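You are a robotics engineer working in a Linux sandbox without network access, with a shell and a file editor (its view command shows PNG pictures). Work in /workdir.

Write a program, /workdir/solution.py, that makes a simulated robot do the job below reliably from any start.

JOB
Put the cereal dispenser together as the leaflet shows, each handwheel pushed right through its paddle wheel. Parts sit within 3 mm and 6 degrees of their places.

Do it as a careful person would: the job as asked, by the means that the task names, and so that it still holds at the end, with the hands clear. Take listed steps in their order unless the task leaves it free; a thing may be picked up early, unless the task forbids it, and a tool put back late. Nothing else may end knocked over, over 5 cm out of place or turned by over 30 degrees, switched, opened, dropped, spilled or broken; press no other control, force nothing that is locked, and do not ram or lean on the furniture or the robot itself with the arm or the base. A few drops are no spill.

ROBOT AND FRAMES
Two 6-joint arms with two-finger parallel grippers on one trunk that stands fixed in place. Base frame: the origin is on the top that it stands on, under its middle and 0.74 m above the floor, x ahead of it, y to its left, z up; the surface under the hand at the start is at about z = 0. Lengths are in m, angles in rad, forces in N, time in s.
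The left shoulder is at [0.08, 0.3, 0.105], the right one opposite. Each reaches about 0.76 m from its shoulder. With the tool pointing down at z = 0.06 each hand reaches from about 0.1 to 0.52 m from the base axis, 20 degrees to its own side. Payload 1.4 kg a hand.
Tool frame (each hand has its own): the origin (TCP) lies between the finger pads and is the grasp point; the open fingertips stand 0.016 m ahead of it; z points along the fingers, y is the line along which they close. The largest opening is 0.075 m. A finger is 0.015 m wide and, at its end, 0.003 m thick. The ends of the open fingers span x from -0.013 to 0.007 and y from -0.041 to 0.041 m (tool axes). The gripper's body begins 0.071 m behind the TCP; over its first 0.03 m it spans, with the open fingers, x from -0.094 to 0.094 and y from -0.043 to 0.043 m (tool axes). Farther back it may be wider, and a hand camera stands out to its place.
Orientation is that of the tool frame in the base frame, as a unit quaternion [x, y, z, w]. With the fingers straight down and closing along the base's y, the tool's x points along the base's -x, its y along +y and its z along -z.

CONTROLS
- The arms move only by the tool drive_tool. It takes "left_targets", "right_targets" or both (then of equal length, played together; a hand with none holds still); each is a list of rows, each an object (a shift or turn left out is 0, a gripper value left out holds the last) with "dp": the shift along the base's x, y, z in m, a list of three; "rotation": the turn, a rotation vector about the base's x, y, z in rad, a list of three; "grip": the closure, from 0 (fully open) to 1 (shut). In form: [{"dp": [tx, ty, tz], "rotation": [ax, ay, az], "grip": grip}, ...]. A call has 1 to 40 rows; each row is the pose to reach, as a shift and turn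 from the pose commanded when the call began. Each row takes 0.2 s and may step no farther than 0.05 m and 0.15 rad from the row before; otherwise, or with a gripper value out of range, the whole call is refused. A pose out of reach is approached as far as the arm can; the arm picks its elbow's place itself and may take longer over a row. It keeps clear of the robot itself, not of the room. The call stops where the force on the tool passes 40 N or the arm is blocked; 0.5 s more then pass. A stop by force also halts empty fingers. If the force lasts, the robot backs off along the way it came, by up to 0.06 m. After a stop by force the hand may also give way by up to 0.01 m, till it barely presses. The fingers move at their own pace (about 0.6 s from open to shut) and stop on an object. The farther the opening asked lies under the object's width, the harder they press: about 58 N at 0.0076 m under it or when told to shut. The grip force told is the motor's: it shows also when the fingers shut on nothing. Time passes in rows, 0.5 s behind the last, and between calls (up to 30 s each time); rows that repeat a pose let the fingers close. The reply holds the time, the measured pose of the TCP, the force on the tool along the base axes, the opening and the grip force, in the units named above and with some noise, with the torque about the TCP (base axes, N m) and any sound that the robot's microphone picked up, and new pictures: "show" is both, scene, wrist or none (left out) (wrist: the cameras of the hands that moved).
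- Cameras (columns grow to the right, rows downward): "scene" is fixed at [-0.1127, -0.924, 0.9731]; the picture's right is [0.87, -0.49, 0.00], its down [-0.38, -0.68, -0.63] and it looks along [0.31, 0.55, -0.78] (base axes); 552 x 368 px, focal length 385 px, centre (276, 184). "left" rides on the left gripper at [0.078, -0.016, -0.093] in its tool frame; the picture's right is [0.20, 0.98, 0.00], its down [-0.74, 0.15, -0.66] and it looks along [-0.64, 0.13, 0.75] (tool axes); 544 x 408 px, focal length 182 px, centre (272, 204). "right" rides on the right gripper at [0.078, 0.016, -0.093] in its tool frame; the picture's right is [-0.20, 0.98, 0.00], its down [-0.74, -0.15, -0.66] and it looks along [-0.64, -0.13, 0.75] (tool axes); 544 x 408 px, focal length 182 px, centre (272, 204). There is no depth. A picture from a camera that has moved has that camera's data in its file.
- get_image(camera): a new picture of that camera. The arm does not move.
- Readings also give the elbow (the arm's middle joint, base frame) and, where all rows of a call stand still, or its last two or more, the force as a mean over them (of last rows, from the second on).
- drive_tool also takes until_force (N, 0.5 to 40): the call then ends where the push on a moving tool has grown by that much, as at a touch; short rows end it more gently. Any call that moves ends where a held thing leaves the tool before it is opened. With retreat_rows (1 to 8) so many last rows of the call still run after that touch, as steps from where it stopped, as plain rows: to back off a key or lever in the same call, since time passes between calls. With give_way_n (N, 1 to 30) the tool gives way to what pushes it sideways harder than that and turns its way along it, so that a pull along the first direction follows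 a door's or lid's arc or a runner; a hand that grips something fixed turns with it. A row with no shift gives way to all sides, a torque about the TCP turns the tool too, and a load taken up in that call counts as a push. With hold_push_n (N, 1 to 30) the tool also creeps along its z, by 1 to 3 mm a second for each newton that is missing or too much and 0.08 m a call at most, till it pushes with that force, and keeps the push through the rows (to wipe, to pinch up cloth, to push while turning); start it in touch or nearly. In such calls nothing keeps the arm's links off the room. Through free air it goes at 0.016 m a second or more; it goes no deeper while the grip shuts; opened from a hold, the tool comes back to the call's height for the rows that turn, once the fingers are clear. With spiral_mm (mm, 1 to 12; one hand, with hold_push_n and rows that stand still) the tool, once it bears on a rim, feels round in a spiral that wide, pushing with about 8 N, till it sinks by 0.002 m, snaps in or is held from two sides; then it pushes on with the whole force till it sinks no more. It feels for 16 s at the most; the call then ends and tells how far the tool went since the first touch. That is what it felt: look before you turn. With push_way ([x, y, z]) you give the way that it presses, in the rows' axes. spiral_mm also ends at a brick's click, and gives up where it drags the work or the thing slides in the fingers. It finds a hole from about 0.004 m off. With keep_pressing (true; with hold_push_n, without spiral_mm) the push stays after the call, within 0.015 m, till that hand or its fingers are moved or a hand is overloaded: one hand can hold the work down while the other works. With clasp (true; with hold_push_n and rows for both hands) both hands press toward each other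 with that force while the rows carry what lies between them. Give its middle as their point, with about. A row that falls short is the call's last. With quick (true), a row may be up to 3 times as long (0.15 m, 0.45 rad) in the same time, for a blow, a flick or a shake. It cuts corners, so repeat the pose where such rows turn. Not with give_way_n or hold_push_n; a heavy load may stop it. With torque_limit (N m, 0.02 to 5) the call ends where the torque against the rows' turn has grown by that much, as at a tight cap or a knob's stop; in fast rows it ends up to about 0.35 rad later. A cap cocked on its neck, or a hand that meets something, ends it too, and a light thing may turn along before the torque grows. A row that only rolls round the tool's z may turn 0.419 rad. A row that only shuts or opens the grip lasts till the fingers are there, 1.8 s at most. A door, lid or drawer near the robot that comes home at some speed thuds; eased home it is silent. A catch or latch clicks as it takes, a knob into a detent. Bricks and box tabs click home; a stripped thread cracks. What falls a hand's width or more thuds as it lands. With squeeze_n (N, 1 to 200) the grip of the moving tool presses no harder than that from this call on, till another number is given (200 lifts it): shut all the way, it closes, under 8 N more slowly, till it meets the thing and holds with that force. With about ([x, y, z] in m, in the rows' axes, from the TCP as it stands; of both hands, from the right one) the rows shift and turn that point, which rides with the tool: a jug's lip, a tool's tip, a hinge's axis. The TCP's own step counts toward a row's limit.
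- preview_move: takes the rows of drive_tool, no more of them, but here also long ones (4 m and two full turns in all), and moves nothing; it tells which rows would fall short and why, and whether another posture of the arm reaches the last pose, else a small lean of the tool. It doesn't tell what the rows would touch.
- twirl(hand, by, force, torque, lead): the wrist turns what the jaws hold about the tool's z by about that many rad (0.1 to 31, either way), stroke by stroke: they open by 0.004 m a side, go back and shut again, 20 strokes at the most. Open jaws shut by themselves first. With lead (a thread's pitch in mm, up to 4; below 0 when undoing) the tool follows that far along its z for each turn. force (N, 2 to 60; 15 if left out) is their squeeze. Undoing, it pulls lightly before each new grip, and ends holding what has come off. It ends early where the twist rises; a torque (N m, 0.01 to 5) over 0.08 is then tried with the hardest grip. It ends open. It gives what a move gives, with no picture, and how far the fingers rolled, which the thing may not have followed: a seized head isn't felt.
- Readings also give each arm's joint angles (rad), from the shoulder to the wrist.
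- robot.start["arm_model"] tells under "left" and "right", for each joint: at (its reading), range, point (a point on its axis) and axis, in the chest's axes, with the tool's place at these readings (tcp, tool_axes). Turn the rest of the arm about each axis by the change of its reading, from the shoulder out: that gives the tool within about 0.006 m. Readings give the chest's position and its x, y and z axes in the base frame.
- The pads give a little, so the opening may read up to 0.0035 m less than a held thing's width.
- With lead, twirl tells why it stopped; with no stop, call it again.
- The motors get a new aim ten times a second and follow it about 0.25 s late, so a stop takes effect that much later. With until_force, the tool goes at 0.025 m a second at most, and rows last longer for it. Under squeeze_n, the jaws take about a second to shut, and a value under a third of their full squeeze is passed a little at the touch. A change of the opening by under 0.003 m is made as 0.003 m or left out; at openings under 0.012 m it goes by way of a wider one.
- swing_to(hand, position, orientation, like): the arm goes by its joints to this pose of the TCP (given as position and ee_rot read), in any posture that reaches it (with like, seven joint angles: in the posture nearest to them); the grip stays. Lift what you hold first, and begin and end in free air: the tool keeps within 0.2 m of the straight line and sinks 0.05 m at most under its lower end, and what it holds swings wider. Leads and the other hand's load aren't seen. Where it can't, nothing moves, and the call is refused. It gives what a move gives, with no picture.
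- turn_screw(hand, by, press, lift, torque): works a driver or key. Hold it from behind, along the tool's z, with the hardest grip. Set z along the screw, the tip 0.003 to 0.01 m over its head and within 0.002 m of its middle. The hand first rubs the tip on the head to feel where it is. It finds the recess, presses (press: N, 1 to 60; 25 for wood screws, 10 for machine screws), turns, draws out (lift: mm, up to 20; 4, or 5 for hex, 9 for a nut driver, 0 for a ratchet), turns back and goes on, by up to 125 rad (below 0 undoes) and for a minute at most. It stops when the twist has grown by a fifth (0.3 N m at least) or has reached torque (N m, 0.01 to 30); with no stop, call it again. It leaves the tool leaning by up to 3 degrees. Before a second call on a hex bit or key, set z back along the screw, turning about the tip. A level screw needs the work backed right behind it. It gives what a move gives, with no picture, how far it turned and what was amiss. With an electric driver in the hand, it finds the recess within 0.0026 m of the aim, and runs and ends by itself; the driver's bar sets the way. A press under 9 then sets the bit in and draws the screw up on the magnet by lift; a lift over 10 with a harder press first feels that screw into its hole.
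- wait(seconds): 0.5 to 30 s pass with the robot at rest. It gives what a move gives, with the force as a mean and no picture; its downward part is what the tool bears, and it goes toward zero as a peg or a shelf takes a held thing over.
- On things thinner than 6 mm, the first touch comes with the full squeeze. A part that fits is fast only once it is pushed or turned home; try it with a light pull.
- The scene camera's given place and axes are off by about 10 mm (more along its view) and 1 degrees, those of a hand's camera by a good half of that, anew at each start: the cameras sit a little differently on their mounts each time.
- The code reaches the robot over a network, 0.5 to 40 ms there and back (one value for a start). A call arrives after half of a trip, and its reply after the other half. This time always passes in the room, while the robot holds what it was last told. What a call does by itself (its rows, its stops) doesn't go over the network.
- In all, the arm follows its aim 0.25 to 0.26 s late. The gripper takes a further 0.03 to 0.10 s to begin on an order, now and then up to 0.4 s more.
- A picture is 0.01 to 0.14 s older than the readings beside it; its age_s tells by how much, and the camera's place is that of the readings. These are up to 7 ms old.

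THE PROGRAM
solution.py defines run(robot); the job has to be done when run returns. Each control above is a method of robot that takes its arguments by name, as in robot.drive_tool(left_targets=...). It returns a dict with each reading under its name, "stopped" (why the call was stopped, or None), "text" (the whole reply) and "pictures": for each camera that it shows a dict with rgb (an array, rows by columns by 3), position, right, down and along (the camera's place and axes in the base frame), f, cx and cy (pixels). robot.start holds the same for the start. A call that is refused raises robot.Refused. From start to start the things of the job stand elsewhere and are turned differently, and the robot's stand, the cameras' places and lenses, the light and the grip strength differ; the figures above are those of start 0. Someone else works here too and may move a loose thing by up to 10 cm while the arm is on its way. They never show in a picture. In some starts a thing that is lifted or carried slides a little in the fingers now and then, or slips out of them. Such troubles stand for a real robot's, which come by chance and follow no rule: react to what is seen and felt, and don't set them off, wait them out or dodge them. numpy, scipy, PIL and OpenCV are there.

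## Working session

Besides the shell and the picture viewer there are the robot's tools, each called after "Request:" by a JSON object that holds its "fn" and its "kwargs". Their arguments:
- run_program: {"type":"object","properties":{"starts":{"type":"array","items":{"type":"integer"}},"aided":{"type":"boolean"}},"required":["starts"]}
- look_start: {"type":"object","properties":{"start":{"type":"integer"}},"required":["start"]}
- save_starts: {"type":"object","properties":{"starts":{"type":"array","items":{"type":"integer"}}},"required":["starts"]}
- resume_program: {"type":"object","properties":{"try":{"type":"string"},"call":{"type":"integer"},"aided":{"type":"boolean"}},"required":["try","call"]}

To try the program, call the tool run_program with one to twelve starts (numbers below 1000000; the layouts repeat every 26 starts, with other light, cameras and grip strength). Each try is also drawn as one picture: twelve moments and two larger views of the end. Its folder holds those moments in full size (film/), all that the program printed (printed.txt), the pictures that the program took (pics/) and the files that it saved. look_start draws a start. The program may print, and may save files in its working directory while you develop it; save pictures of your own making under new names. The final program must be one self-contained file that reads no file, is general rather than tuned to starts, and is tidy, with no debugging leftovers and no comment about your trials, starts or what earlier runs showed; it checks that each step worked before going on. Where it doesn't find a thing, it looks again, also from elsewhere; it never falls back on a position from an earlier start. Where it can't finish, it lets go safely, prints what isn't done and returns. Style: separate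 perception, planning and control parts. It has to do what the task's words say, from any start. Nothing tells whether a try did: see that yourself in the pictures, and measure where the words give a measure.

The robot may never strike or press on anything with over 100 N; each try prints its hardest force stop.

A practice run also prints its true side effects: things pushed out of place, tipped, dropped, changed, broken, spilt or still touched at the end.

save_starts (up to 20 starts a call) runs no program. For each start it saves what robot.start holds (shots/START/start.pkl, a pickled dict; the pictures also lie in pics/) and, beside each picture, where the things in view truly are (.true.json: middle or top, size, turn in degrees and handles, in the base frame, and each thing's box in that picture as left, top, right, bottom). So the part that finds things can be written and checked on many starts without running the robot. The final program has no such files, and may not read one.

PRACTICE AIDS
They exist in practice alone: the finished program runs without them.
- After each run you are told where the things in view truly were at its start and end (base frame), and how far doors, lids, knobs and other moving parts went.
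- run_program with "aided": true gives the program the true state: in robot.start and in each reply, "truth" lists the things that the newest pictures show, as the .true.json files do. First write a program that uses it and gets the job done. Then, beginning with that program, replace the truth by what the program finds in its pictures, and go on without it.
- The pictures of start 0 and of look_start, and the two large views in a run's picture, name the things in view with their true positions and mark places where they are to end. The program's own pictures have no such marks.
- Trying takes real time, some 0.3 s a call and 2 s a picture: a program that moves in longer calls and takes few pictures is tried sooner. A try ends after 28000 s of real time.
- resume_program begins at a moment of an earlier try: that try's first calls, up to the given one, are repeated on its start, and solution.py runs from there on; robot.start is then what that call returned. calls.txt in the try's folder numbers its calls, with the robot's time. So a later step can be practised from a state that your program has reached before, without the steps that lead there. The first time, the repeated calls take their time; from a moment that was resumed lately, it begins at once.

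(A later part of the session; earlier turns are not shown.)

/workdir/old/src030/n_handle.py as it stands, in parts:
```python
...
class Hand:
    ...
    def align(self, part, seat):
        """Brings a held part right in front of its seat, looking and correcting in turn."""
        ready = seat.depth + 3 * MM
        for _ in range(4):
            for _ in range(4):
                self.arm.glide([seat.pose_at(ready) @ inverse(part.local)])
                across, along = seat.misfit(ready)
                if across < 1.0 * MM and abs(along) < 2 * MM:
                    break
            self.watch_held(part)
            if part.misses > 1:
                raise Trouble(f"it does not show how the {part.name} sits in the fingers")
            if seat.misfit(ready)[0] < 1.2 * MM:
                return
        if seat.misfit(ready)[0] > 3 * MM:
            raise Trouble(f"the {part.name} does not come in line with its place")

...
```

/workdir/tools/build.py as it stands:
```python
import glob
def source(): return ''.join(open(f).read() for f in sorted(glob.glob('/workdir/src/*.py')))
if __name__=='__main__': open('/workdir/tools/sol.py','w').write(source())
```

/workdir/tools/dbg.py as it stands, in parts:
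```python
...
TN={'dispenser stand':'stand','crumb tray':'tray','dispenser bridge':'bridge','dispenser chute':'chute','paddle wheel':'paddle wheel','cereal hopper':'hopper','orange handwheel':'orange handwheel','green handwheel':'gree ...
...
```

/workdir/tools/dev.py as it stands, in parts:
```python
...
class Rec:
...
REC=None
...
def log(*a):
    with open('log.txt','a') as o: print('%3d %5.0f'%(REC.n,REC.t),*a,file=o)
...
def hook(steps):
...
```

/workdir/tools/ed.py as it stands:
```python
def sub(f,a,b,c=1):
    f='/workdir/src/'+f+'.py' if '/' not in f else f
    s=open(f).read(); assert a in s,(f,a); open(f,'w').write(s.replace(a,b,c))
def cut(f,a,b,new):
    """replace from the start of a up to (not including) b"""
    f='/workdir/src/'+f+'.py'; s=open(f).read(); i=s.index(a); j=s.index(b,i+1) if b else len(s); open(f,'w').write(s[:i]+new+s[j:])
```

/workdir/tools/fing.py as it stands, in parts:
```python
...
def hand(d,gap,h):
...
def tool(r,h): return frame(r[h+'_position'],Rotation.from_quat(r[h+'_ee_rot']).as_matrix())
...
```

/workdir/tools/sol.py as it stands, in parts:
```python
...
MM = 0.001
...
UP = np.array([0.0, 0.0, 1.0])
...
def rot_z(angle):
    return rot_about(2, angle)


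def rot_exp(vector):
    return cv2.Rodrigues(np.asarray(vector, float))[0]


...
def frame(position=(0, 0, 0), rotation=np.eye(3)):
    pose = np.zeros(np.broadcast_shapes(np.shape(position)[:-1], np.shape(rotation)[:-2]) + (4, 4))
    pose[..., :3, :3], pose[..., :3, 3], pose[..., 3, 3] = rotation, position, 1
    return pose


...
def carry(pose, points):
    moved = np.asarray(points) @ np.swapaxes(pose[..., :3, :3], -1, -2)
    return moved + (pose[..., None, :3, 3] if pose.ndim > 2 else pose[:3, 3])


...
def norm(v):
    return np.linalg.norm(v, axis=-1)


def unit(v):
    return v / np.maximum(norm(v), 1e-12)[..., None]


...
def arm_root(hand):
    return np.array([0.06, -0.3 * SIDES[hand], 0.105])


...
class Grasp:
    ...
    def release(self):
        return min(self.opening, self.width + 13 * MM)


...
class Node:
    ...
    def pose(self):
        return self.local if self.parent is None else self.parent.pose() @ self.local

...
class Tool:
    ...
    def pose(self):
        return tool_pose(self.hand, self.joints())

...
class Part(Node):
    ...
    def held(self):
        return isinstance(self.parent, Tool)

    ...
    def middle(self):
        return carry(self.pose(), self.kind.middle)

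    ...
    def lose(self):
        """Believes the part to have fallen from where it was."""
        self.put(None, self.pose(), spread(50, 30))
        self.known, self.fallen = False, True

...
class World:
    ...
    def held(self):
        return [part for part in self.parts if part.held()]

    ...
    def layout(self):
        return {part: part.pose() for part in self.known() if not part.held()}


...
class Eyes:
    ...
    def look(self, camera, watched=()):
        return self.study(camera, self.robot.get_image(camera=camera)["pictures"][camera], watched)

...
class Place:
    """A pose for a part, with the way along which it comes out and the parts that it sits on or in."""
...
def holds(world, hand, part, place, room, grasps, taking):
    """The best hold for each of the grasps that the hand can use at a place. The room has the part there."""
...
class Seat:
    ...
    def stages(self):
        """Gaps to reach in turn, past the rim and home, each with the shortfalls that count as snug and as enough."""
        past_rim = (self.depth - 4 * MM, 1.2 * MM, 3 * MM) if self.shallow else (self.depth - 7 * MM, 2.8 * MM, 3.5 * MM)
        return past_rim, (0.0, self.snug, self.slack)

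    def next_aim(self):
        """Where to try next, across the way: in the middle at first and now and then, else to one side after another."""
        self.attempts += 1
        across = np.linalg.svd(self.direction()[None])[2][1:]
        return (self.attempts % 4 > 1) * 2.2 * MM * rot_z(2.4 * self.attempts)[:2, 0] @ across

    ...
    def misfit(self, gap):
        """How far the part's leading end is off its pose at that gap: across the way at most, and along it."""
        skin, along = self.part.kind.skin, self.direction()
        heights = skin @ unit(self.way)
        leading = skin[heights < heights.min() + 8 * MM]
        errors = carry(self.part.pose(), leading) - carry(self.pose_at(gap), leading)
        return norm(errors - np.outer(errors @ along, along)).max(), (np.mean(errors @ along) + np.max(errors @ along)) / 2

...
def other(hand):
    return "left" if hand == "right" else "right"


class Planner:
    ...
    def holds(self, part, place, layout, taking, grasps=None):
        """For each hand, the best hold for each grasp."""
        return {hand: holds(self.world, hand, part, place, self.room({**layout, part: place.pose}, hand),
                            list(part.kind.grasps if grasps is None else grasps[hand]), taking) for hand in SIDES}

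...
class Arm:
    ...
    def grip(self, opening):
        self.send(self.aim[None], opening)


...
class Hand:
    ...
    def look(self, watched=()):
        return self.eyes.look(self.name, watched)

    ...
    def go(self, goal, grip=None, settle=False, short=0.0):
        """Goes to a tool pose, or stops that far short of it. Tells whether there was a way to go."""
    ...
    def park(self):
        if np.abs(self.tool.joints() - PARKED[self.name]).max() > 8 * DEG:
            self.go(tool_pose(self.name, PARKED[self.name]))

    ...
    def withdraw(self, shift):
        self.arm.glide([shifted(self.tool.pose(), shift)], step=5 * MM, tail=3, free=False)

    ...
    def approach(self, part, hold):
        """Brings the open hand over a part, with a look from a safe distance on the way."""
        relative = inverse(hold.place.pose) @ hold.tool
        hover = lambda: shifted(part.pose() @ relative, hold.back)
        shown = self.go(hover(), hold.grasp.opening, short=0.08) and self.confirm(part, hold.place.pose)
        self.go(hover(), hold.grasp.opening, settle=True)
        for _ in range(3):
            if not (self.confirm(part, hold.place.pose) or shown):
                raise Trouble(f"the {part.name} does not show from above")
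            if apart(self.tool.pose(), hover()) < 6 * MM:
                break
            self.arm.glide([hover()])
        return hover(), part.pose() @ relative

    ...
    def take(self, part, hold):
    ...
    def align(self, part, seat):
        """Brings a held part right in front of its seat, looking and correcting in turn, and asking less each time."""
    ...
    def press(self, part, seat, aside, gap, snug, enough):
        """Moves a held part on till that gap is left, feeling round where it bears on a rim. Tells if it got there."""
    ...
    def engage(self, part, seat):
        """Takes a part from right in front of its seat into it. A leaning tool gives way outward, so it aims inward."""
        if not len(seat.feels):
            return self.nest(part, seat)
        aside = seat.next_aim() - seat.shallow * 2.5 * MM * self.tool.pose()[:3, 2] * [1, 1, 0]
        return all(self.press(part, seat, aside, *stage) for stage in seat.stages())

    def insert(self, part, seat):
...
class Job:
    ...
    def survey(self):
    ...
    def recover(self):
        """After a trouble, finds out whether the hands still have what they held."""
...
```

Request:
{"fn": "resume_program", "kwargs": {"try": "043_start1", "call": 142, "aided": true}}

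```text
start 1: the program ran to its end; ended at 1347 s after 497 calls; force stops 0; side effects: none; picture: runs/044_start1/film.png
truly, at the start (base frame, m): dispenser stand middle [0.255, -0.199, 0.065], turned -81.0 degrees; crumb tray middle [0.265, -0.661, 0.01], turned -3.0 degrees; dispenser bridge middle [0.281, 0.29, 0.006], turned -19.0 degrees; dispenser chute middle [0.133, 0.01, 0.033], turned -100.0 degrees; paddle wheel middle [0.296, 0.053, 0.019], turned -99.0 degrees; orange handwheel middle [0.217, 0.162, 0.017], turned -90.0 degrees; cereal hopper middle [0.394, 0.025, 0.065], turned -87.0 degrees; orange hopper lid middle [0.33, 0.142, 0.016], turned -90.0 degrees; dispenser chute middle [0.166, -0.41, 0.033], turned -77.0 degrees; paddle wheel middle [0.135, -0.484, 0.019], turned -95.0 degrees; green handwheel middle [0.217, -0.562, 0.017], turned -90.0 degrees; cereal hopper middle [0.431, -0.319, 0.065], turned -114.0 degrees; green hopper lid middle [0.403, -0.465, 0.016], turned -101.0 degrees; dispenser leaflet middle [0.584, 0.126, 0.133], turned -93.0 degrees
truly, at the end (base frame, m): dispenser stand middle [0.258, -0.131, 0.065], turned -83.0 degrees; crumb tray middle [0.259, -0.131, 0.026], turned 97.0 degrees; dispenser bridge middle [0.259, -0.131, 0.116], turned -83.0 degrees; dispenser chute middle [0.252, -0.071, 0.139], turned -83.0 degrees; paddle wheel middle [0.251, -0.071, 0.157], turned 97.0 degrees; orange handwheel middle [0.241, -0.072, 0.157], turned -84.0 degrees; cereal hopper middle [0.251, -0.071, 0.231], turned -83.0 degrees; orange hopper lid middle [0.251, -0.071, 0.305], turned -173.0 degrees; dispenser chute middle [0.266, -0.191, 0.139], turned -81.0 degrees; paddle wheel middle [0.265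, -0.19, 0.157], turned -81.0 degrees; green handwheel middle [0.255, -0.192, 0.157], turned -81.0 degrees; cereal hopper middle [0.267, -0.19, 0.231], turned -81.0 degrees; green hopper lid middle [0.267, -0.19, 0.305], turned -81.0 degrees
The dispenser is put together.
```

```bash
cd /workdir; tools/sm 044
```

```text
== 044_start1 639  1347 
 br>L brL chL chR pwR pwR ohL 
  !329 the orange handwheel does not sit right
  ohL ghR 
  !393 the green handwheel does not sit right
  ghL hoL 
  !466 the hopper does not go in x2
  hoL hoR olL glR FIN
  END tr1.0/1.25 br1.0/0.82 ch1.4 ch0.8 pawh0.6 pawh0.6 orha0.8 grha0.3 ho0.6 ho1.7 orli0.6 grli1.7
The dispenser is put together.
```

```bash
cd /workdir; export OMP_NUM_THREADS=1 OPENBLAS_NUM_THREADS=1; X="CHECKPOINT|glide err" N=60 W=190 tools/lg 044_start1 305 356;  X="CHECKPOINT|glide err" N=22 W=190 tools/lg 044_start1 380 394
```

```text
/workdir/runs/044_start1
306 618 look scene 
307 618 look left st 0.45/313 orha 0.53/57
309 622 look left st 0.48/454 orha 0.49/58
311 628 misfit@64 0.6 0.7 [ 0.6 -0.7 -0.3 -0. -0.1 0. ]
312 628 look left orha 0.55/58
312 628 misfit@64 1.6 2.0 [ 1.1 -2.1 -1. 0.1 0.1 -0.2]
313 631 misfit@64 0.8 0.4 [ 0.1 -0.4 -0.8 0. 0.1 -0. ]
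314 631 look left orha 0.55/58
314 631 misfit@64 0.7 0.7 [ 0.2 -0.7 -0.7 0.1 0.1 -0.1]
315 634 misfit@54 1.1 0.8 [ 0.4 -0.7 1.1 -0.1 -0.2 0.2]
316 634 look left orha 0.58/55
316 634 misfit@54 0.9 0.6 [ 0. -0.6 0.9 -0. -0.1 0.1]
317 642 misfit@0 0.4 1.6 [-0.6 -1.5 1.1 -1. -0.5 -0.3]
318 645 circle 0.002 F [-1.6, -1.6, -0.5]
318 645 misfit@0 1.1 1.0 [ 0.4 -1. 1.5 -1.1 -0.2 -0.7]
319 649 circle 0.0035 F [-1.6, 0.4, -0.6]
319 649 misfit@0 2.1 -0.1 [ 0.7 0.1 2.5 -1.4 -0.6 -1. ]
320 649 look left orha 0.60/46
320 649 misfit@0 2.4 1.7 [ 0.4 -1.7 3. -1.5 -0.6 -1.4]
322 651 grip 47 -> 47.3
324 654 look left orha 0.73/62 !pawh 0.24/94
324 654 verify orha True 0.99
327 665 look right orha 0.75/54 !pawh 0.17/94
329 671 look right orha 0.51/46
329 671 TROUBLE the orange handwheel does not sit right T [-60. -12.8 157. ] yaw 0 tilt 91 z [0.134, 0.18] bel [ 0. 0. -0.] st [0.258, -0.131]
330 671 look scene 
330 671 MOVE orange handwheel left 0.4 seat [ 72. 13. 82. 69. 87. -99.] [ 71. 13. 82. 69. 87. -100.] plan 0s
333 685 look left orha 0.71/25
335 690 look left orha 0.77/37
338 700 grip 0 -> 33.3
340 707 look left orha 0.58/170
342 709 look left st 0.53/245 orha 0.63/168
344 717 misfit@64 1.1 0.7 [ 0.8 -0.7 -0.8 -0. 0.1 0.1]
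345 720 misfit@64 0.2 0.3 [-0.3 -0.3 0.1 -0.1 0. -0.1]
346 720 look left orha 0.59/169
346 720 misfit@64 0.5 -0.4 [-0.3 0.4 0.6 -0.1 -0.1 -0.5]
347 723 misfit@54 1.4 -0.3 [-1. 0.3 -1. 0.2 -0.1 0.1]
348 723 look left orha 0.60/151
348 723 misfit@54 1.0 1.0 [-0.5 -1. -1. 0.2 -0.3 0. ]
349 732 misfit@0 2.3 -0.5 [-0.1 0.5 -1.7 -0.7 0.2 0.1]
350 732 look left orha 0.43/33 !pawh 0.24/394
350 732 misfit@0 1.7 -0.5 [ 0.5 0.5 -1.3 -0.5 0.1 0.2]
352 734 grip 47 -> 47.3
354 738 look left orha 0.64/40 !pawh 0.21/355
354 738 verify orha True 0.25
354 738 DONE orange handwheel [ 0.6 0.5 -0.1 0. -3.1 0. ] T [-59.6 -9.8 157. ] yaw 0 tilt 91 z [0.135, 0.179] bel [-0. 1. 0.] st [0.258, -0.131]
354 738 MOVE green handwheel right 2.1 seat [-63. 5. 120. 45. 71. -64.] [ 6. -28. 120. 65. 60. 8.] plan 0s
/workdir/runs/044_start1
380 790 look right !pawh 0.16/34 !grha 0.28/41
380 790 misfit@54 1.4 1.4 [ 1.4 -1.4 -0. -0.2 -0.2 0. ]
381 799 misfit@0 0.1 3.3 [-0.1 -3.2 0.6 -0.7 0.1 -0. ]
382 802 circle 0.002 F [-2.4, 1.2, 2.4]
382 802 misfit@0 0.4 3.1 [ 0.2 -3. 1.1 -1.2 0.1 -0.1]
383 806 circle 0.0035 F [-2.7, 1.5, 4.5]
383 806 misfit@0 0.1 2.3 [-0.2 -2.2 1.3 -1.8 0.1 -0. ]
384 812 circle 0.005 F [-3.6, -0.7, 3.2]
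385 812 look right !pawh 0.18/56 grha 0.39/35
385 812 misfit@0 1.2 2.9 [ 0.1 -2.7 0.5 -2.3 0. -0.1]
387 814 grip 47 -> 47.3
389 816 look right !pawh 0.27/78 grha 0.69/52
389 816 verify grha True 1.22
391 818 look right !pawh 0.26/92 !pawh 0.31/90 grha 0.65/58
393 822 look right !pawh 0.33/121 !pawh 0.20/156 grha 0.55/50
393 822 TROUBLE the green handwheel does not sit right T [ 59.8 -13.4 157. ] yaw 0 tilt 91 z [0.134, 0.18] bel [-0. 0. -1.] st [0.258, -0.131]
394 822 look scene !pawh 0.00/0
394 822 MOVE green handwheel left 1.1 seat [ 72. 16. 89. 33. 83. -97.] [ 73. 26. 69. 54. 85. -97.] plan 0s
```

```bash
cd /workdir; export OMP_NUM_THREADS=1 OPENBLAS_NUM_THREADS=1; X="CHECKPOINT|glide err|misfit@9|look" N=90 W=190 tools/lg 044_start1 420 535; python3 tools/replay.py 044_start1 hopper
```

```text
/workdir/runs/044_start1
420 894 misfit@0 1.7 -0.2 [ 1.3 0.2 -0.7 -0.6 0.2 -0.1]
422 896 grip 47 -> 47.3
424 899 verify grha True 0.21
424 899 DONE green handwheel [ 0.2 0.6 0.1 0. -3.4 -0.9] T [ 61.3 -9.5 157. ] yaw 1 tilt 91 z [0.132, 0.182] bel [-0. 1. 1.] st [0.258, -0.131]
424 899 MOVE hopper left 1.6 seat [ 28. 4. 108. 32. 50. -44.] [ 61. -1. 78. 53. 75. -13.] plan 0s
431 917 grip 0 -> 2.4
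440 934 misfit@10 0.8 -3.4 [ 0.2 -0.7 -3.6 -0.4 0.5 -0. ]
441 937 misfit@10 0.9 -2.0 [-0.8 0.5 -2.1 -0.1 0.4 0. ]
442 937 misfit@10 0.5 -2.4 [-0.3 -0.3 -2.5 -0.1 0.2 -0.1]
443 940 misfit@2 1.5 4.6 [-1.4 0.5 4.4 0.2 -0.8 -0.1]
444 944 circle 0.0022 F [-3.3, 2.7, -6.6]
444 944 misfit@2 0.7 4.5 [ 0.2 0.4 4.2 0.3 -1.2 -0.3]
445 948 circle 0.0032 F [-2.2, 2.5, -4.2]
445 948 misfit@2 0.9 4.8 [ 0.4 0.7 4.4 0.4 -1.2 -0.2]
446 953 circle 0.004200000000000001 F [0.9, -1.3, 2.4]
447 953 misfit@2 2.0 4.1 [-0.3 1.9 3.8 0.3 -0.7 0.1]
447 953 misfit@0 2.0 6.1 [-0.3 1.9 5.8 0.3 -0.7 0.1]
449 958 misfit@10 0.8 -0.9 [ 0.1 -0.8 -0.9 -0. -0. -0.1]
450 958 misfit@10 0.5 -1.3 [-0. -0.5 -1.3 0. 0. 0. ]
451 962 misfit@2 1.9 3.7 [ 0.1 1.8 3.5 0.1 -0.6 0.2]
452 965 circle 0.0022 F [-1.4, 0.8, -2.7]
452 965 misfit@2 2.5 3.8 [-0.2 2.5 3.6 0. -0.7 0.1]
453 969 circle 0.0032 F [-1.2, 1.1, -2.2]
453 969 misfit@2 2.3 3.8 [-1. 2. 3.6 0.1 -0.6 0.1]
454 974 circle 0.004200000000000001 F [1.3, -2.7, 3.5]
455 974 misfit@2 4.0 3.6 [-2.3 3.2 3.6 -0. -0.2 0.1]
455 974 misfit@0 4.0 5.6 [-2.3 3.2 5.6 -0. -0.2 0.1]
457 979 misfit@10 2.0 -0.0 [-1.2 1.5 -0.1 0.1 0.2 0.1]
458 982 misfit@10 0.4 -1.1 [ 0.3 -0.2 -1.1 -0. 0.1 -0.1]
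459 982 misfit@10 0.6 -1.4 [-0.1 0.5 -1.5 -0. 0.3 0.1]
460 984 misfit@2 2.0 4.0 [-1.8 -0.9 3.8 0.2 -0.6 0.1]
461 988 circle 0.0022 F [0.1, -0.6, -1.8]
461 988 misfit@2 1.9 4.2 [-1.7 -0.8 4. 0.3 -0.7 0.1]
462 992 circle 0.0032 F [-1.5, 1.2, -2.8]
462 992 misfit@2 1.4 4.3 [-1.2 -0.8 4. 0.2 -0.9 -0. ]
463 997 circle 0.004200000000000001 F [1.4, -0.8, -0.7]
464 997 misfit@2 2.4 4.3 [-2.3 -0.1 4. 0.3 -0.8 0.2]
464 997 misfit@0 2.4 6.3 [-2.3 -0.1 6. 0.3 -0.8 0.2]
466 1001 TROUBLE the hopper does not go in T [-65.4 1. 238. ] yaw -1 tilt 1 z [0.171, 0.304] bel [ 5. 1. 13.] st [0.258, -0.131]
469 1001 MOVE hopper left 1.9 seat [ 61. 0. 73. 56. 74. -13.] [ 61. -1. 79. 52. 74. -13.] plan 0s
473 1009 misfit@10 2.0 -1.1 [-1. -1.6 -1.1 -0.2 0.2 -0.1]
474 1012 misfit@10 0.9 -1.4 [ 0.8 -0.2 -1.5 -0.1 0.1 -0. ]
475 1012 misfit@10 1.0 -2.6 [-0.4 -0.9 -2.8 -0.2 0.5 -0. ]
476 1015 misfit@2 1.0 4.0 [ 0.2 0.9 3.8 0.2 -0.5 0.1]
477 1018 circle 0.0022 F [-1.1, 2.3, -4.7]
477 1018 misfit@2 1.0 4.0 [ 0.7 -0.5 3.8 0.2 -0.7 -0.1]
478 1022 circle 0.0032 F [-1.6, 2.1, -5.3]
478 1022 misfit@2 2.6 3.9 [-1.8 1.7 3.8 0.1 -0.5 0.2]
479 1027 circle 0.004200000000000001 F [-0.3, 0.8, -1.2]
480 1027 misfit@2 2.4 3.8 [-1.6 1.6 3.6 0.3 -0.5 0.2]
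480 1027 misfit@0 2.4 5.8 [-1.6 1.6 5.6 0.3 -0.5 0.2]
482 1032 misfit@10 0.8 1.3 [-0.5 0.5 1.2 0.1 -0.1 0.1]
483 1032 misfit@10 1.5 0.5 [-0.8 1.1 0.5 0.1 0. 0.2]
484 1034 misfit@10 0.3 0.5 [-0. 0.3 0.4 0.1 0.1 -0. ]
485 1034 misfit@10 0.8 0.8 [ 0.3 0.7 0.8 0.2 -0. 0.1]
486 1037 misfit@2 1.8 4.0 [-1.1 1.2 3.8 0.3 -0.4 0.2]
487 1041 circle 0.0022 F [-0.1, 0.5, -1.8]
487 1041 misfit@2 1.4 3.8 [-0.9 1. 3.7 0.2 -0.5 0.1]
488 1045 circle 0.0032 F [-0.3, 1.4, -3.8]
488 1045 misfit@2 0.8 4.3 [ 0.1 0.7 4. 0.3 -1. 0.1]
489 1050 circle 0.004200000000000001 F [-0.1, 0.4, -2.1]
490 1050 misfit@2 1.2 4.1 [ 0.5 1.1 3.9 0.2 -0.7 -0. ]
490 1050 misfit@0 1.2 6.1 [ 0.5 1.1 5.9 0.2 -0.7 -0. ]
492 1054 misfit@10 0.8 0.6 [-0.7 -0. 0.6 0. -0.1 -0.1]
493 1054 misfit@10 1.5 -0.1 [-1.5 0.2 -0.1 0. 0.3 0. ]
494 1057 misfit@10 1.7 -0.9 [ 1.3 1.1 -0.9 0. 0.1 0. ]
495 1060 misfit@10 1.0 -1.1 [ 1. -0.1 -1.1 0.1 0.1 -0.1]
496 1060 misfit@10 1.1 -1.4 [ 0.8 0.6 -1.4 0.1 0.2 0.1]
497 1062 misfit@2 1.2 3.4 [-1.1 -0.2 3.3 0.3 -0.4 0.1]
498 1066 circle 0.0022 F [-1.3, 1.5, -4.6]
498 1066 misfit@2 1.8 3.9 [-1.8 -0.3 3.6 0.4 -0.8 -0. ]
499 1070 circle 0.0032 F [0.1, 0.7, -2.5]
499 1070 misfit@2 2.1 3.9 [-1.3 -1.6 3.7 0.3 -0.6 -0.1]
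500 1075 circle 0.004200000000000001 F [-0.9, 1.2, -3.9]
501 1075 misfit@2 3.0 3.8 [-2.5 -1.6 3.6 0.3 -0.6 -0. ]
501 1075 misfit@0 3.0 5.8 [-2.5 -1.6 5.6 0.3 -0.6 -0. ]
503 1079 TROUBLE the hopper does not go in T [-66.6 -0.9 238. ] yaw -1 tilt 1 z [0.172, 0.304] bel [ 5. 3. 13.] st [0.258, -0.131]
506 1079 MOVE hopper left 3.7 seat [ 61. -1. 74. 56. 74. -13.] [ 61. -2. 79. 52. 74. -13.] plan 0s
510 1087 misfit@10 0.8 1.8 [-0.2 -0.7 1.8 -0.2 -0. -0.2]
511 1087 misfit@10 1.0 1.1 [-0.3 -0.8 1.1 -0.2 0. -0.2]
512 1090 misfit@2 2.1 1.5 [ 1.8 1. 1.4 -0.1 -0.3 0. ]
513 1094 circle 0.0022 F [-1.6, 1.4, -3.6]
513 1094 misfit@2 2.5 0.1 [ 2.4 0.3 -0.1 -0.2 -0.5 -0.1]
514 1094 misfit@2 2.2 -0.2 [ 2.1 -0.2 -0.4 -0.2 -0.4 -0.2]
515 1096 misfit@0 2.5 -0.5 [ 2.3 -0.6 -0.7 -0.2 -0.5 -0.2]
516 1096 misfit@0 2.2 -0.6 [ 2.1 -0.4 -0.8 -0.1 -0.4 -0.1]
519 1100 grip 15 -> 14.7
521 1103 misfit@0 0.5 -0.3 [ 0.4 -0.1 -0.3 -0.2 -0.1 -0.2]
521 1103 verify ho True 0.13
521 1103 misfit@0 0.5 -0.3 [ 0.4 -0.1 -0.3 -0.2 -0.1 -0.2]
044_start1 431 3.4/-2 2.5/-3
044_start1 531 5.5/-2 3.4/-1
```

```bash
cd /workdir; export OMP_NUM_THREADS=1 OPENBLAS_NUM_THREADS=1; X="CHECKPOINT|glide err|misfit|circle" N=12 W=190 tools/lg 044_start1 424 447; python3 tools/relook.py 044_start1 438,442 1.5; python3 tools/replay.py '042_*' hopper
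```

```text
/workdir/runs/044_start1
424 899 look left !pawh 0.21/102 grha 0.58/45
424 899 verify grha True 0.21
424 899 DONE green handwheel [ 0.2 0.6 0.1 0. -3.4 -0.9] T [ 61.3 -9.5 157. ] yaw 1 tilt 91 z [0.132, 0.182] bel [-0. 1. 1.] st [0.258, -0.131]
424 899 MOVE hopper left 1.6 seat [ 28. 4. 108. 32. 50. -44.] [ 61. -1. 78. 53. 75. -13.] plan 0s
426 903 look left !pawh 0.24/65 ho 0.65/149
428 907 look left !pawh 0.12/33 ho 0.54/514
431 917 grip 0 -> 2.4
433 921 look left !pawh 0.08/27 ho 0.51/312
435 923 look scene !pawh 0.00/0
436 923 look left st 0.58/76 !pawh 0.24/94 ho 0.54/310
438 927 look left st 0.68/25 !pawh 0.00/0 ho 0.56/310
442 937 look left !pawh 0.00/0 ho 0.58/315
438 br 0.59/35 tr 0.40/16 !ch 0.73/9 grha 0.62/25 ho 0.56/310 st 0.68/25
442 br 0.58/32 !tr 0.39/11 !orha 0.39/11 grha 0.67/23 st 0.57/38 ho 0.58/315
042_start13 333 5.7/-2 5.2/-3
042_start13 368 1.0/-2 1.4/-2
042_start24 310 1.5/-1 1.2/-1
042_start24 349 4.5/-0 3.9/0
042_start25 309 4.4/-1 5.2/-3
042_start25 341 1.7/-1 1.7/-2
042_start3 333 2.0/-1 1.6/-2
042_start3 408 5.6/-0 3.9/-2
042_start6 337 2.0/-1 0.2/-2
042_start6 373 3.3/-3 2.3/-1
```

View /workdir/view/a.png

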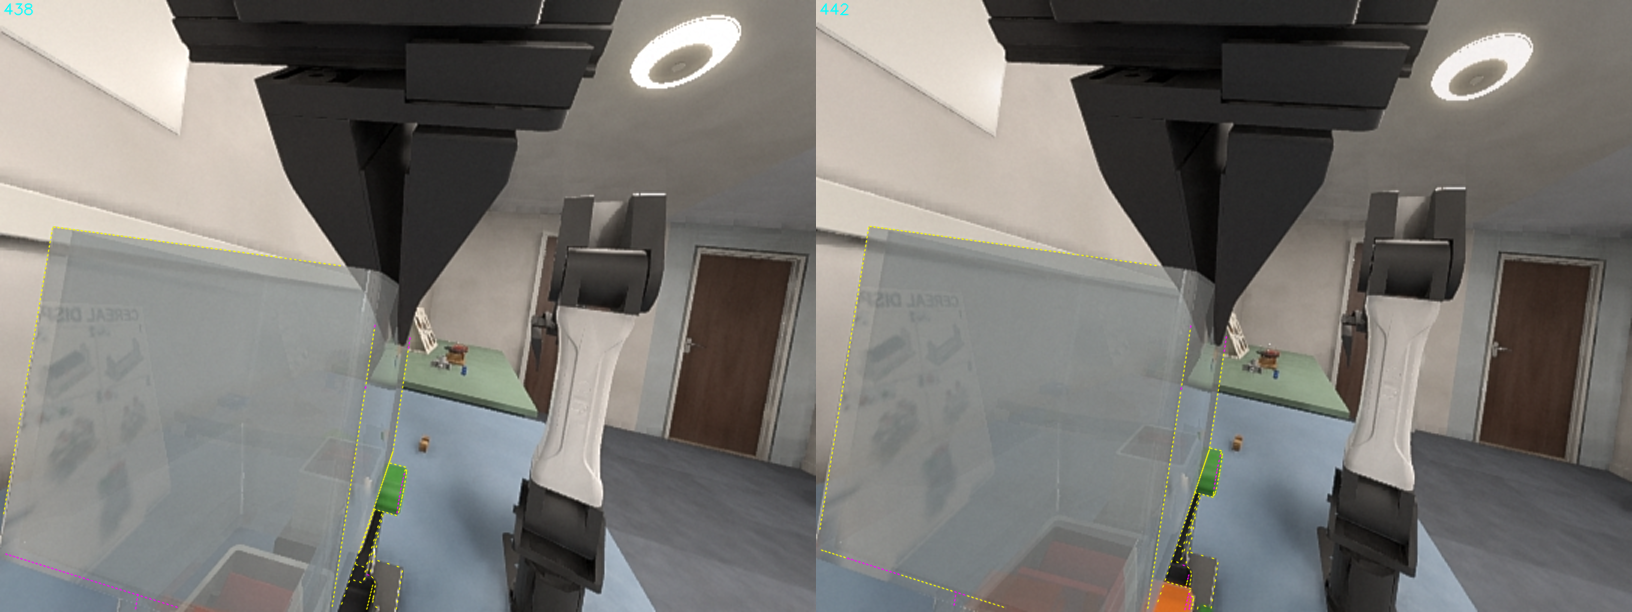

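```bash
cd /workdir; export OMP_NUM_THREADS=1 OPENBLAS_NUM_THREADS=1
python3 - <<'E'
exec(open('/workdir/tools/ed.py').read())
sub('k_plan','''        return (self.attempts % 4 > 1) * 2.2 * MM * rot_z(2.4 * self.attempts)[:2, 0] @ across''','''        return (self.attempts % 4 != 1) * 2.4 * MM * rot_z(2.3 * self.attempts)[:2, 0] @ across''')
sub('n_handle','''        return all(self.press(part, seat, aside, *stage) for stage in seat.stages())
''','''        past_rim, home = seat.stages()
        if not (self.press(part, seat, aside, *past_rim) and self.press(part, seat, aside, *home)):
            return False
        return seat.misfit(0.0)[1] < seat.snug + 1 * MM or self.press(part, seat, aside, *home)
''')
sub('n_handle','''        for _ in range(3):
            self.align(part, seat)''','''        for _ in range(4):
            self.align(part, seat)''')
E
python3 tools/build.py
for f in $(grep -l "left the tool\|slipped out" runs/*/log.txt); do echo $f; grep -B4 -A5 "TROUBLE.*\(left the tool\|slipped out\)" $f | grep -E "TROUBLE|FOUND|grip|MOVE" | sed 's/the commanded pose is now the measured one//;s/  */ /g' | cut -c1-230; done; grep -h "hopper.* tilt [2-9][0-9]\|hopper.* tilt 1[0-9][0-9]\|chute.* tilt [2-9][0-9]" runs/*/log.txt | cut -c1-200 | head
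```

```text
runs/030_start10/log.txt
101 233 grip 0 -> 36.0
102 237 TROUBLE the right arm stopped: stopped in row 15 (right hand): the held thing left the tool; T [-456.2 -117.8 6. ] yaw 91 tilt 0 z [0.0, 0.012] bel [-0. -0. 17.] st [0.281, -0.296]
runs/030_start20/log.txt
509 973 grip 0 -> 22.7
512 979 TROUBLE the right arm stopped: stopped in row 6 (right hand): the held thing left the tool; T [373.7 100. 34. ] yaw -29 tilt 0 z [0.017, 0.05] bel [-19. -12. 185.] st [0.304, -0.246]
517 983 FOUND green lid right [ 434. -608. 16.] T [376.9 105.9 16. ] yaw -31 tilt 0 z [0.0, 0.032] bel [-1. -1. 1.] st [0.304, -0.246]
runs/031_start10/log.txt
 94 192 grip 0 -> 35.4
 97 202 TROUBLE the right arm stopped in row 26 (right hand): the held thing left the tool; T [-435.6 -140.6 18. ] yaw 101 tilt 2 z [0.009, 0.026] bel [354. 208. 161.] st [0.302, -0.301]
100 202 FOUND bridge scene [ 414. -267. 6.] T [-48. 116.2 16. ] yaw 32 tilt 6 z [-0.001, 0.034] bel [ 5. 8. -10.] st [0.302, -0.301]
runs/031_start24/log.txt
399 796 grip 0 -> 22.4
402 803 TROUBLE the right arm stopped in row 7 (right hand): the held thing left the tool; T [-349.7 126.2 34. ] yaw -12 tilt 1 z [0.016, 0.051] bel [ 33. -50. 190.] st [0.28, -0.201]
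409 818 FOUND orange lid left [353. 152. 16.] T [-337.8 105.9 16. ] yaw -11 tilt 0 z [0.0, 0.032] bel [-3. -2. 1.] st [0.28, -0.201]
runs/033_start24/log.txt
476 949 grip 0 -> 22.2
479 954 TROUBLE the right arm stopped in row 7 (right hand): the held thing left the tool; T [357. 86.2 33. ] yaw -11 tilt 1 z [0.016, 0.05] bel [ 0. -40. 196.] st [0.28, -0.201]
runs/036_start25/log.txt
145 326 TROUBLE the right arm stopped in row 24 (right hand): the held thing left the tool; T [-2. 2. 33.] yaw 181 tilt 1 z [0.023, 0.044] bel [ 3. -12. -3.] st [0.31, -0.302]
runs/042_start6/log.txt
 71 143 grip 0 -> 2.3
 74 150 TROUBLE the right arm stopped in row 6 (right hand): the held thing left the tool; T [543.8 18.4 27. ] yaw 74 tilt 2 z [0.014, 0.039] bel [-57. 21. 122.] st [0.325, -0.241]
 77 150 FOUND tray scene [ 319. -733. 10.] T [504.6 25.7 19. ] yaw 75 tilt 14 z [0.0, 0.039] bel [-12. 20. -7.] st [0.325, -0.241]
814  1649 LOST hopper left [454. 297.  65.] T [165.  286.9  48. ] yaw -62 tilt 90 z [0.0, 0.095] bel [-637. -132.   17.] st [0.298, -0.185]
821  1663 FOUND hopper left [443. 292.  65.] T [165.  286.9  48. ] yaw -62 tilt 90 z [0.0, 0.095] bel [-630. -143.   18.] st [0.298, -0.185]
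833  1693 TROUBLE the hopper is not where it was T [165.  286.9  48. ] yaw -62 tilt 90 z [0.0, 0.095] bel [ -3. -29.  20.] st [0.298, -0.185]
838  1700 TROUBLE the hopper is not where it was T [165.  286.9  48. ] yaw -62 tilt 90 z [0.0, 0.095] bel [-27. -28.  20.] st [0.298, -0.185]
841  1705 LOST hopper right [ 569. -307.   65.] T [165.  286.9  48. ] yaw -62 tilt 90 z [0.0, 0.095] bel [-27. -28.  20.] st [0.298, -0.185]
843  1711 FOUND hopper right [ 569. -306.   65.] T [165.  286.9  48. ] yaw -62 tilt 90 z [0.0, 0.095] bel [-28. -28.  20.] st [0.298, -0.185]
851  1728 LOST hopper left [397.  -5.  65.] T [165.  286.9  48. ] yaw -62 tilt 90 z [0.0, 0.095] bel [-333. -193.   17.] st [0.298, -0.185]
856  1742 FOUND hopper right [449. -10.  65.] T [165.  286.9  48. ] yaw -62 tilt 90 z [0.0, 0.095] bel [-326. -141.   18.] st [0.298, -0.185]
 35    64   DONE hopper  T [289.6  82.1  53. ] yaw -55 tilt 70 z [-0.014, 0.12] bel [-29.  50.  12.] st [0.191, -0.196]
 37    66 LOST hopper right [ 313. -468.   65.] T [290.6  82.1  53. ] yaw -55 tilt 70 z [-0.014, 0.12] bel [-30.  50.  12.] st [0.191, -0.196]
```

```bash
cd /workdir; cat > tools/drop_exp.py <<'E'
"""take each part, carry it up and on, let it fall, note how it lies"""
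exec(open('/workdir/tools/dev.py').read())
def drop_run(robot):
    global REC
    hook(99); REC=Rec(robot); job=Job(REC); job.survey(); W=job.world; pl=job.planner; rng=np.random.default_rng(int(REC.start['left_position'][0]*1e4))
    order=sorted(pl.seats,key=lambda s:-s.part.kind.middle[2])
    for seat in order:
        p=seat.part
        if p.name in('bridge',): continue
        for rep in range(2):
            if not p.known: break
            try:
                hs=[h for d in pl.holds(p,Place(p.pose()),W.layout(),True).values() for h in d.values()]
                if not hs: break
                h=min(hs,key=lambda h:h.cost+rng.uniform(0,1)); hand=job.hands[h.hand]; job.hands[other(h.hand)].park(); hand.take(p,h)
                t=hand.tool.pose(); inward=unit((arm_root(h.hand)-t[:3,3])*[1,1,0])
                goal=frame(t[:3,3]+rng.uniform(.06,.15)*UP,rot_exp(rng.normal(size=3)*.12+np.cross(-inward,UP)*.15)@t[:3,:3])
                try: hand.go(goal)
                except Trouble: hand.withdraw(.05*UP)
                z=carry(p.pose(),p.kind.skin)[:,2].min(); m=p.middle(); hand.arm.grip(p.grasp.release()); REC.wait(seconds=2); p.lose(); job.eyes.look('scene'); hand.look()
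                job.eyes.look('scene')
                c=[t for t in REC.T if TN.get(t['name'])==p.name]
                t=min(c,key=lambda t:norm((t['centre']-m)[:2])) if c else None
                log('DROP',p.name,'from %.0f'%(z/MM),t and ('moved %.0f z %.0f tilt %d %s'%(norm((t['centre']-m)[:2])/MM,t['centre'][2]/MM,t['tilt'],t['foot_top_z'])),'known',p.known)
            except Trouble as e:
                log('TROUBLE',e); job.recover()
                for q in W.held(): job.hands[q.parent.hand].arm.grip(.06); q.lose()
                break
E
cat > solution.py <<'E'
exec(open('/workdir/tools/drop_exp.py').read())
def run(robot): drop_run(robot)
E
```

```text
(no output)
```

Request:
{"fn": "run_program", "kwargs": {"starts": [24,6,13], "aided": true}}

```text
start 24: the program ran to its end; ended at 497 s after 261 calls; force stops 0; side effects: cd tray was dropped, not set down; cd lid0 was dropped, not set down; cd hopper0 was dropped, not set down; picture: runs/045_start24/film.png
truly, at the start (base frame, m): dispenser stand middle [0.28, -0.201, 0.065], turned -84.0 degrees; crumb tray middle [0.181, -0.677, 0.01], turned -19.0 degrees; dispenser bridge middle [0.313, 0.282, 0.006], turned -5.0 degrees; dispenser chute middle [0.149, -0.043, 0.033], turned -86.0 degrees; paddle wheel middle [0.204, 0.096, 0.019], turned -75.0 degrees; orange handwheel middle [0.217, 0.162, 0.017], turned -90.0 degrees; cereal hopper middle [0.323, 0.011, 0.065], turned -92.0 degrees; orange hopper lid middle [0.37, 0.163, 0.016], turned -96.0 degrees; dispenser chute middle [0.146, -0.433, 0.033], turned -113.0 degrees; paddle wheel middle [0.23, -0.407, 0.019], turned -91.0 degrees; green handwheel middle [0.217, -0.562, 0.017], turned -90.0 degrees;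 cereal hopper middle [0.345, -0.415, 0.065], turned -83.0 degrees; green hopper lid middle [0.403, -0.547, 0.016], turned -94.0 degrees; dispenser leaflet middle [0.581, 0.11, 0.133], turned -87.0 degrees
truly, at the end (base frame, m): dispenser stand middle [0.28, -0.201, 0.065], turned -84.0 degrees; crumb tray middle [0.223, -0.758, 0.01], turned -2.0 degrees; dispenser bridge middle [0.313, 0.283, 0.006], turned -5.0 degrees; dispenser chute middle [0.017, -0.097, 0.029], turned -101.0 degrees; paddle wheel middle [0.271, 0.232, 0.019], turned 109.0 degrees; orange handwheel middle [0.276, 0.201, 0.017], turned -84.0 degrees; cereal hopper middle [0.413, 0.072, 0.048], turned -91.0 degrees; orange hopper lid middle [0.285, 0.141, 0.016], turned -72.0 degrees; dispenser chute middle [0.323, -0.627, 0.029], turned -152.0 degrees; paddle wheel middle [0.42, -0.691, 0.019], turned 94.0 degrees; green handwheel middle [0.211, -0.706, 0.017], turned 76.0 degrees; cereal hopper middle [0.435, -0.419, 0.065], turned -83.0 degrees; green hopper lid middle [0.408, -0.548, 0.016], turned -115.0 degrees

start 6: the program ran to its end; ended at 343 s after 190 calls; force stops 0; side effects: none; picture: runs/045_start6/film.png
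truly, at the start (base frame, m): dispenser stand middle [0.269, -0.302, 0.065], turned -99.0 degrees; crumb tray middle [0.278, -0.786, 0.01], turned -23.0 degrees; dispenser bridge middle [0.252, 0.188, 0.006], turned -10.0 degrees; dispenser chute middle [0.155, -0.1, 0.033], turned -77.0 degrees; paddle wheel middle [0.147, -0.007, 0.019], turned -87.0 degrees; orange handwheel middle [0.217, 0.062, 0.017], turned -90.0 degrees; cereal hopper middle [0.321, -0.075, 0.065], turned -87.0 degrees; orange hopper lid middle [0.349, 0.054, 0.016], turned -95.0 degrees; dispenser chute middle [0.147, -0.534, 0.033], turned -90.0 degrees; paddle wheel middle [0.117, -0.611, 0.019], turned -75.0 degrees; green handwheel middle [0.217, -0.662, 0.017], turned -90.0 degrees; cereal hopper middle [0.426, -0.489, 0.065], turned -85.0 degrees; green hopper lid middle [0.352, -0.635, 0.016], turned -80.0 degrees; dispenser leaflet middle [0.602, -0.021, 0.133], turned -89.0 degrees; card deck middle [0.585, 0.62, 0.01], turned -83.0 degrees
truly, at the end (base frame, m): dispenser stand middle [0.269, -0.302, 0.065], turned -99.0 degrees; crumb tray middle [0.278, -0.786, 0.01], turned -23.0 degrees; dispenser bridge middle [0.252, 0.188, 0.006], turned -10.0 degrees; dispenser chute middle [0.257, -0.114, 0.029], turned -98.0 degrees; paddle wheel middle [0.343, 0.008, 0.026], turned -71.0 degrees; orange handwheel middle [0.26, -0.059, 0.017], turned -96.0 degrees; cereal hopper middle [0.429, -0.022, 0.048], turned -124.0 degrees; orange hopper lid middle [0.353, 0.072, 0.016], turned -91.0 degrees; dispenser chute middle [0.283, -0.608, 0.033], turned -127.0 degrees; paddle wheel middle [0.203, -0.627, 0.019], turned -93.0 degrees; green handwheel middle [0.222, -0.666, 0.017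], turned -80.0 degrees; cereal hopper middle [0.568, -0.666, 0.048], turned -55.0 degrees; green hopper lid middle [0.357, -0.599, 0.039], turned -90.0 degrees; dispenser leaflet middle [0.602, -0.021, 0.133], turned -89.0 degrees

start 13: the program ran to its end; ended at 497 s after 278 calls; force stops 0; side effects: cd hopper1 was dropped, not set down; cd lid1 was dropped, not set down; cd lid0 was dropped, not set down; picture: runs/045_start13/film.png
truly, at the start (base frame, m): dispenser stand middle [0.272, -0.201, 0.065], turned -77.0 degrees; crumb tray middle [0.195, -0.693, 0.01], turned 15.0 degrees; dispenser bridge middle [0.312, 0.284, 0.006], turned 0.0 degrees; dispenser chute middle [0.192, -0.001, 0.033], turned -91.0 degrees; paddle wheel middle [0.114, 0.021, 0.019], turned -63.0 degrees; orange handwheel middle [0.217, 0.162, 0.017], turned -90.0 degrees; cereal hopper middle [0.33, 0.021, 0.065], turned -99.0 degrees; orange hopper lid middle [0.337, 0.154, 0.016], turned -98.0 degrees; dispenser chute middle [0.167, -0.409, 0.033], turned -102.0 degrees; paddle wheel middle [0.192, -0.501, 0.019], turned -101.0 degrees; green handwheel middle [0.217, -0.562, 0.017], turned -90.0 degrees; cereal hopper middle [0.334, -0.431, 0.065], turned -90.0 degrees; green hopper lid middle [0.406, -0.557, 0.016], turned -110.0 degrees; dispenser leaflet middle [0.599, 0.208, 0.133], turned -87.0 degrees
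truly, at the end (base frame, m): dispenser stand middle [0.272, -0.201, 0.065], turned -77.0 degrees; crumb tray middle [0.215, -0.686, 0.01], turned 44.0 degrees; dispenser bridge middle [0.312, 0.284, 0.006], turned 0.0 degrees; dispenser chute middle [0.323, -0.011, 0.029], turned 8.0 degrees; paddle wheel middle [0.107, 0.167, 0.019], turned 144.0 degrees; orange handwheel middle [0.105, 0.108, 0.017], turned 133.0 degrees; cereal hopper middle [0.456, -0.046, 0.048], turned -114.0 degrees; orange hopper lid middle [0.346, 0.148, 0.016], turned -112.0 degrees; dispenser chute middle [0.256, -0.46, 0.029], turned -110.0 degrees; paddle wheel middle [0.218, -0.499, 0.026], turned -163.0 degrees; green handwheel middle [0.206, -0.544, 0.043], turned 44.0 degrees; cereal hopper middle [0.492, -0.653, 0.048], turned -93.0 degrees; green hopper lid middle [0.416, -0.555, 0.016], turned -102.0 degrees
```

```bash
cd /workdir; grep -h "DROP\|TROUBLE" runs/045_*/log.txt | cut -c10-120 | sort
```

```text
 DROP chute from 106 moved 94 z 29 tilt 90 [0.0, 0.058] known False
 DROP chute from 109 moved 157 z 41 tilt 167 [0.0, 0.083] known True
 DROP chute from 146 moved 116 z 29 tilt 90 [0.0, 0.058] known True
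 DROP chute from 154 moved 145 z 29 tilt 90 [0.0, 0.058] known True
 DROP chute from 167 moved 200 z 29 tilt 90 [0.0, 0.058] known True
 DROP chute from 89 moved 91 z 29 tilt 90 [0.0, 0.058] known True
 DROP green handwheel from 107 moved 29 z 43 tilt 180 [0.0, 0.085] known False
 DROP green handwheel from 109 moved 139 z 17 tilt 90 [-0.002, 0.037] known True
 DROP green lid from 120 moved 4 z 16 tilt 0 [0.0, 0.032] known True
 DROP green lid from 147 moved 24 z 16 tilt 0 [0.0, 0.032] known True
 DROP green lid from 74 moved 36 z 39 tilt 37 [-0.004, 0.081] known False
 DROP green lid from 76 moved 1 z 16 tilt 0 [0.0, 0.032] known True
 DROP green lid from 94 moved 14 z 16 tilt 0 [0.0, 0.032] known True
 DROP hopper from 138 moved 104 z 55 tilt 90 [0.0, 0.109] known False
 DROP hopper from 178 moved 160 z 56 tilt 93 [0.0, 0.113] known False
 DROP hopper from 192 moved 112 z 51 tilt 81 [-0.006, 0.107] known False
 DROP hopper from 91 moved 133 z 48 tilt 90 [0.0, 0.095] known False
 DROP orange handwheel from 102 moved 32 z 17 tilt 90 [-0.006, 0.041] known True
 DROP orange handwheel from 123 moved 43 z 17 tilt 90 [-0.002, 0.037] known True
 DROP orange handwheel from 132 moved 15 z 17 tilt 91 [-0.008, 0.042] known True
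 DROP orange handwheel from 162 moved 162 z 17 tilt 90 [-0.004, 0.039] known True
 DROP orange handwheel from 168 moved 138 z 17 tilt 90 [-0.007, 0.042] known False
 DROP orange lid from 121 moved 89 z 19 tilt 151 [-0.018, 0.057] known False
 DROP orange lid from 124 moved 13 z 16 tilt 0 [0.0, 0.032] known True
 DROP orange lid from 76 moved 6 z 16 tilt 0 [0.0, 0.032] known True
 DROP orange lid from 91 moved 10 z 16 tilt 0 [0.0, 0.032] known True
 DROP orange lid from 91 moved 3 z 16 tilt 0 [0.0, 0.032] known True
 DROP paddle wheel from 107 moved 100 z 19 tilt 90 [0.0, 0.038] known True
 DROP paddle wheel from 115 moved 190 z 19 tilt 90 [0.0, 0.038] known True
 DROP paddle wheel from 117 moved 75 z 19 tilt 90 [0.0, 0.038] known False
 DROP paddle wheel from 118 moved 7 z 19 tilt 90 [0.0, 0.038] known True
 DROP paddle wheel from 128 moved 75 z 26 tilt 27 [-0.009, 0.061] known False
 DROP paddle wheel from 129 moved 108 z 19 tilt 90 [-0.009, 0.046] known True
 DROP paddle wheel from 152 moved 63 z 26 tilt 27 [-0.005, 0.057] known True
 DROP paddle wheel from 153 moved 37 z 19 tilt 90 [-0.009, 0.046] known True
 DROP paddle wheel from 168 moved 83 z 19 tilt 90 [-0.009, 0.046] known True
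 DROP paddle wheel from 185 moved 57 z 19 tilt 90 [0.0, 0.038] known True
 DROP paddle wheel from 85 moved 136 z 19 tilt 90 [-0.009, 0.046] known True
 DROP tray from 114 moved 19 z 10 tilt 0 [0.0, 0.02] known True
 DROP tray from 142 moved 11 z 10 tilt 0 [0.0, 0.02] known True
 DROP tray from 72 moved 1 z 10 tilt 0 [0.0, 0.02] known True
 DROP tray from 96 moved 3 z 10 tilt 0 [0.0, 0.02] known False
 TROUBLE the chute has moved
 TROUBLE the chute has moved 
 TROUBLE the chute is not where it was
 TROUBLE the chute is not where it was
 TROUBLE the chute is not where it was
 TROUBLE the chute is not where it was
 TROUBLE the chute is not where it was 
 TROUBLE the chute is not where it was 
 TROUBLE the chute is not where it was 
 TROUBLE the chute is not where it was 
 TROUBLE the hopper has moved
 TROUBLE the hopper has moved 
 TROUBLE the right arm does not reach there
 TROUBLE the right arm does not reach there 
 TROUBLE the tray has moved
 TROUBLE the tray has moved 
```

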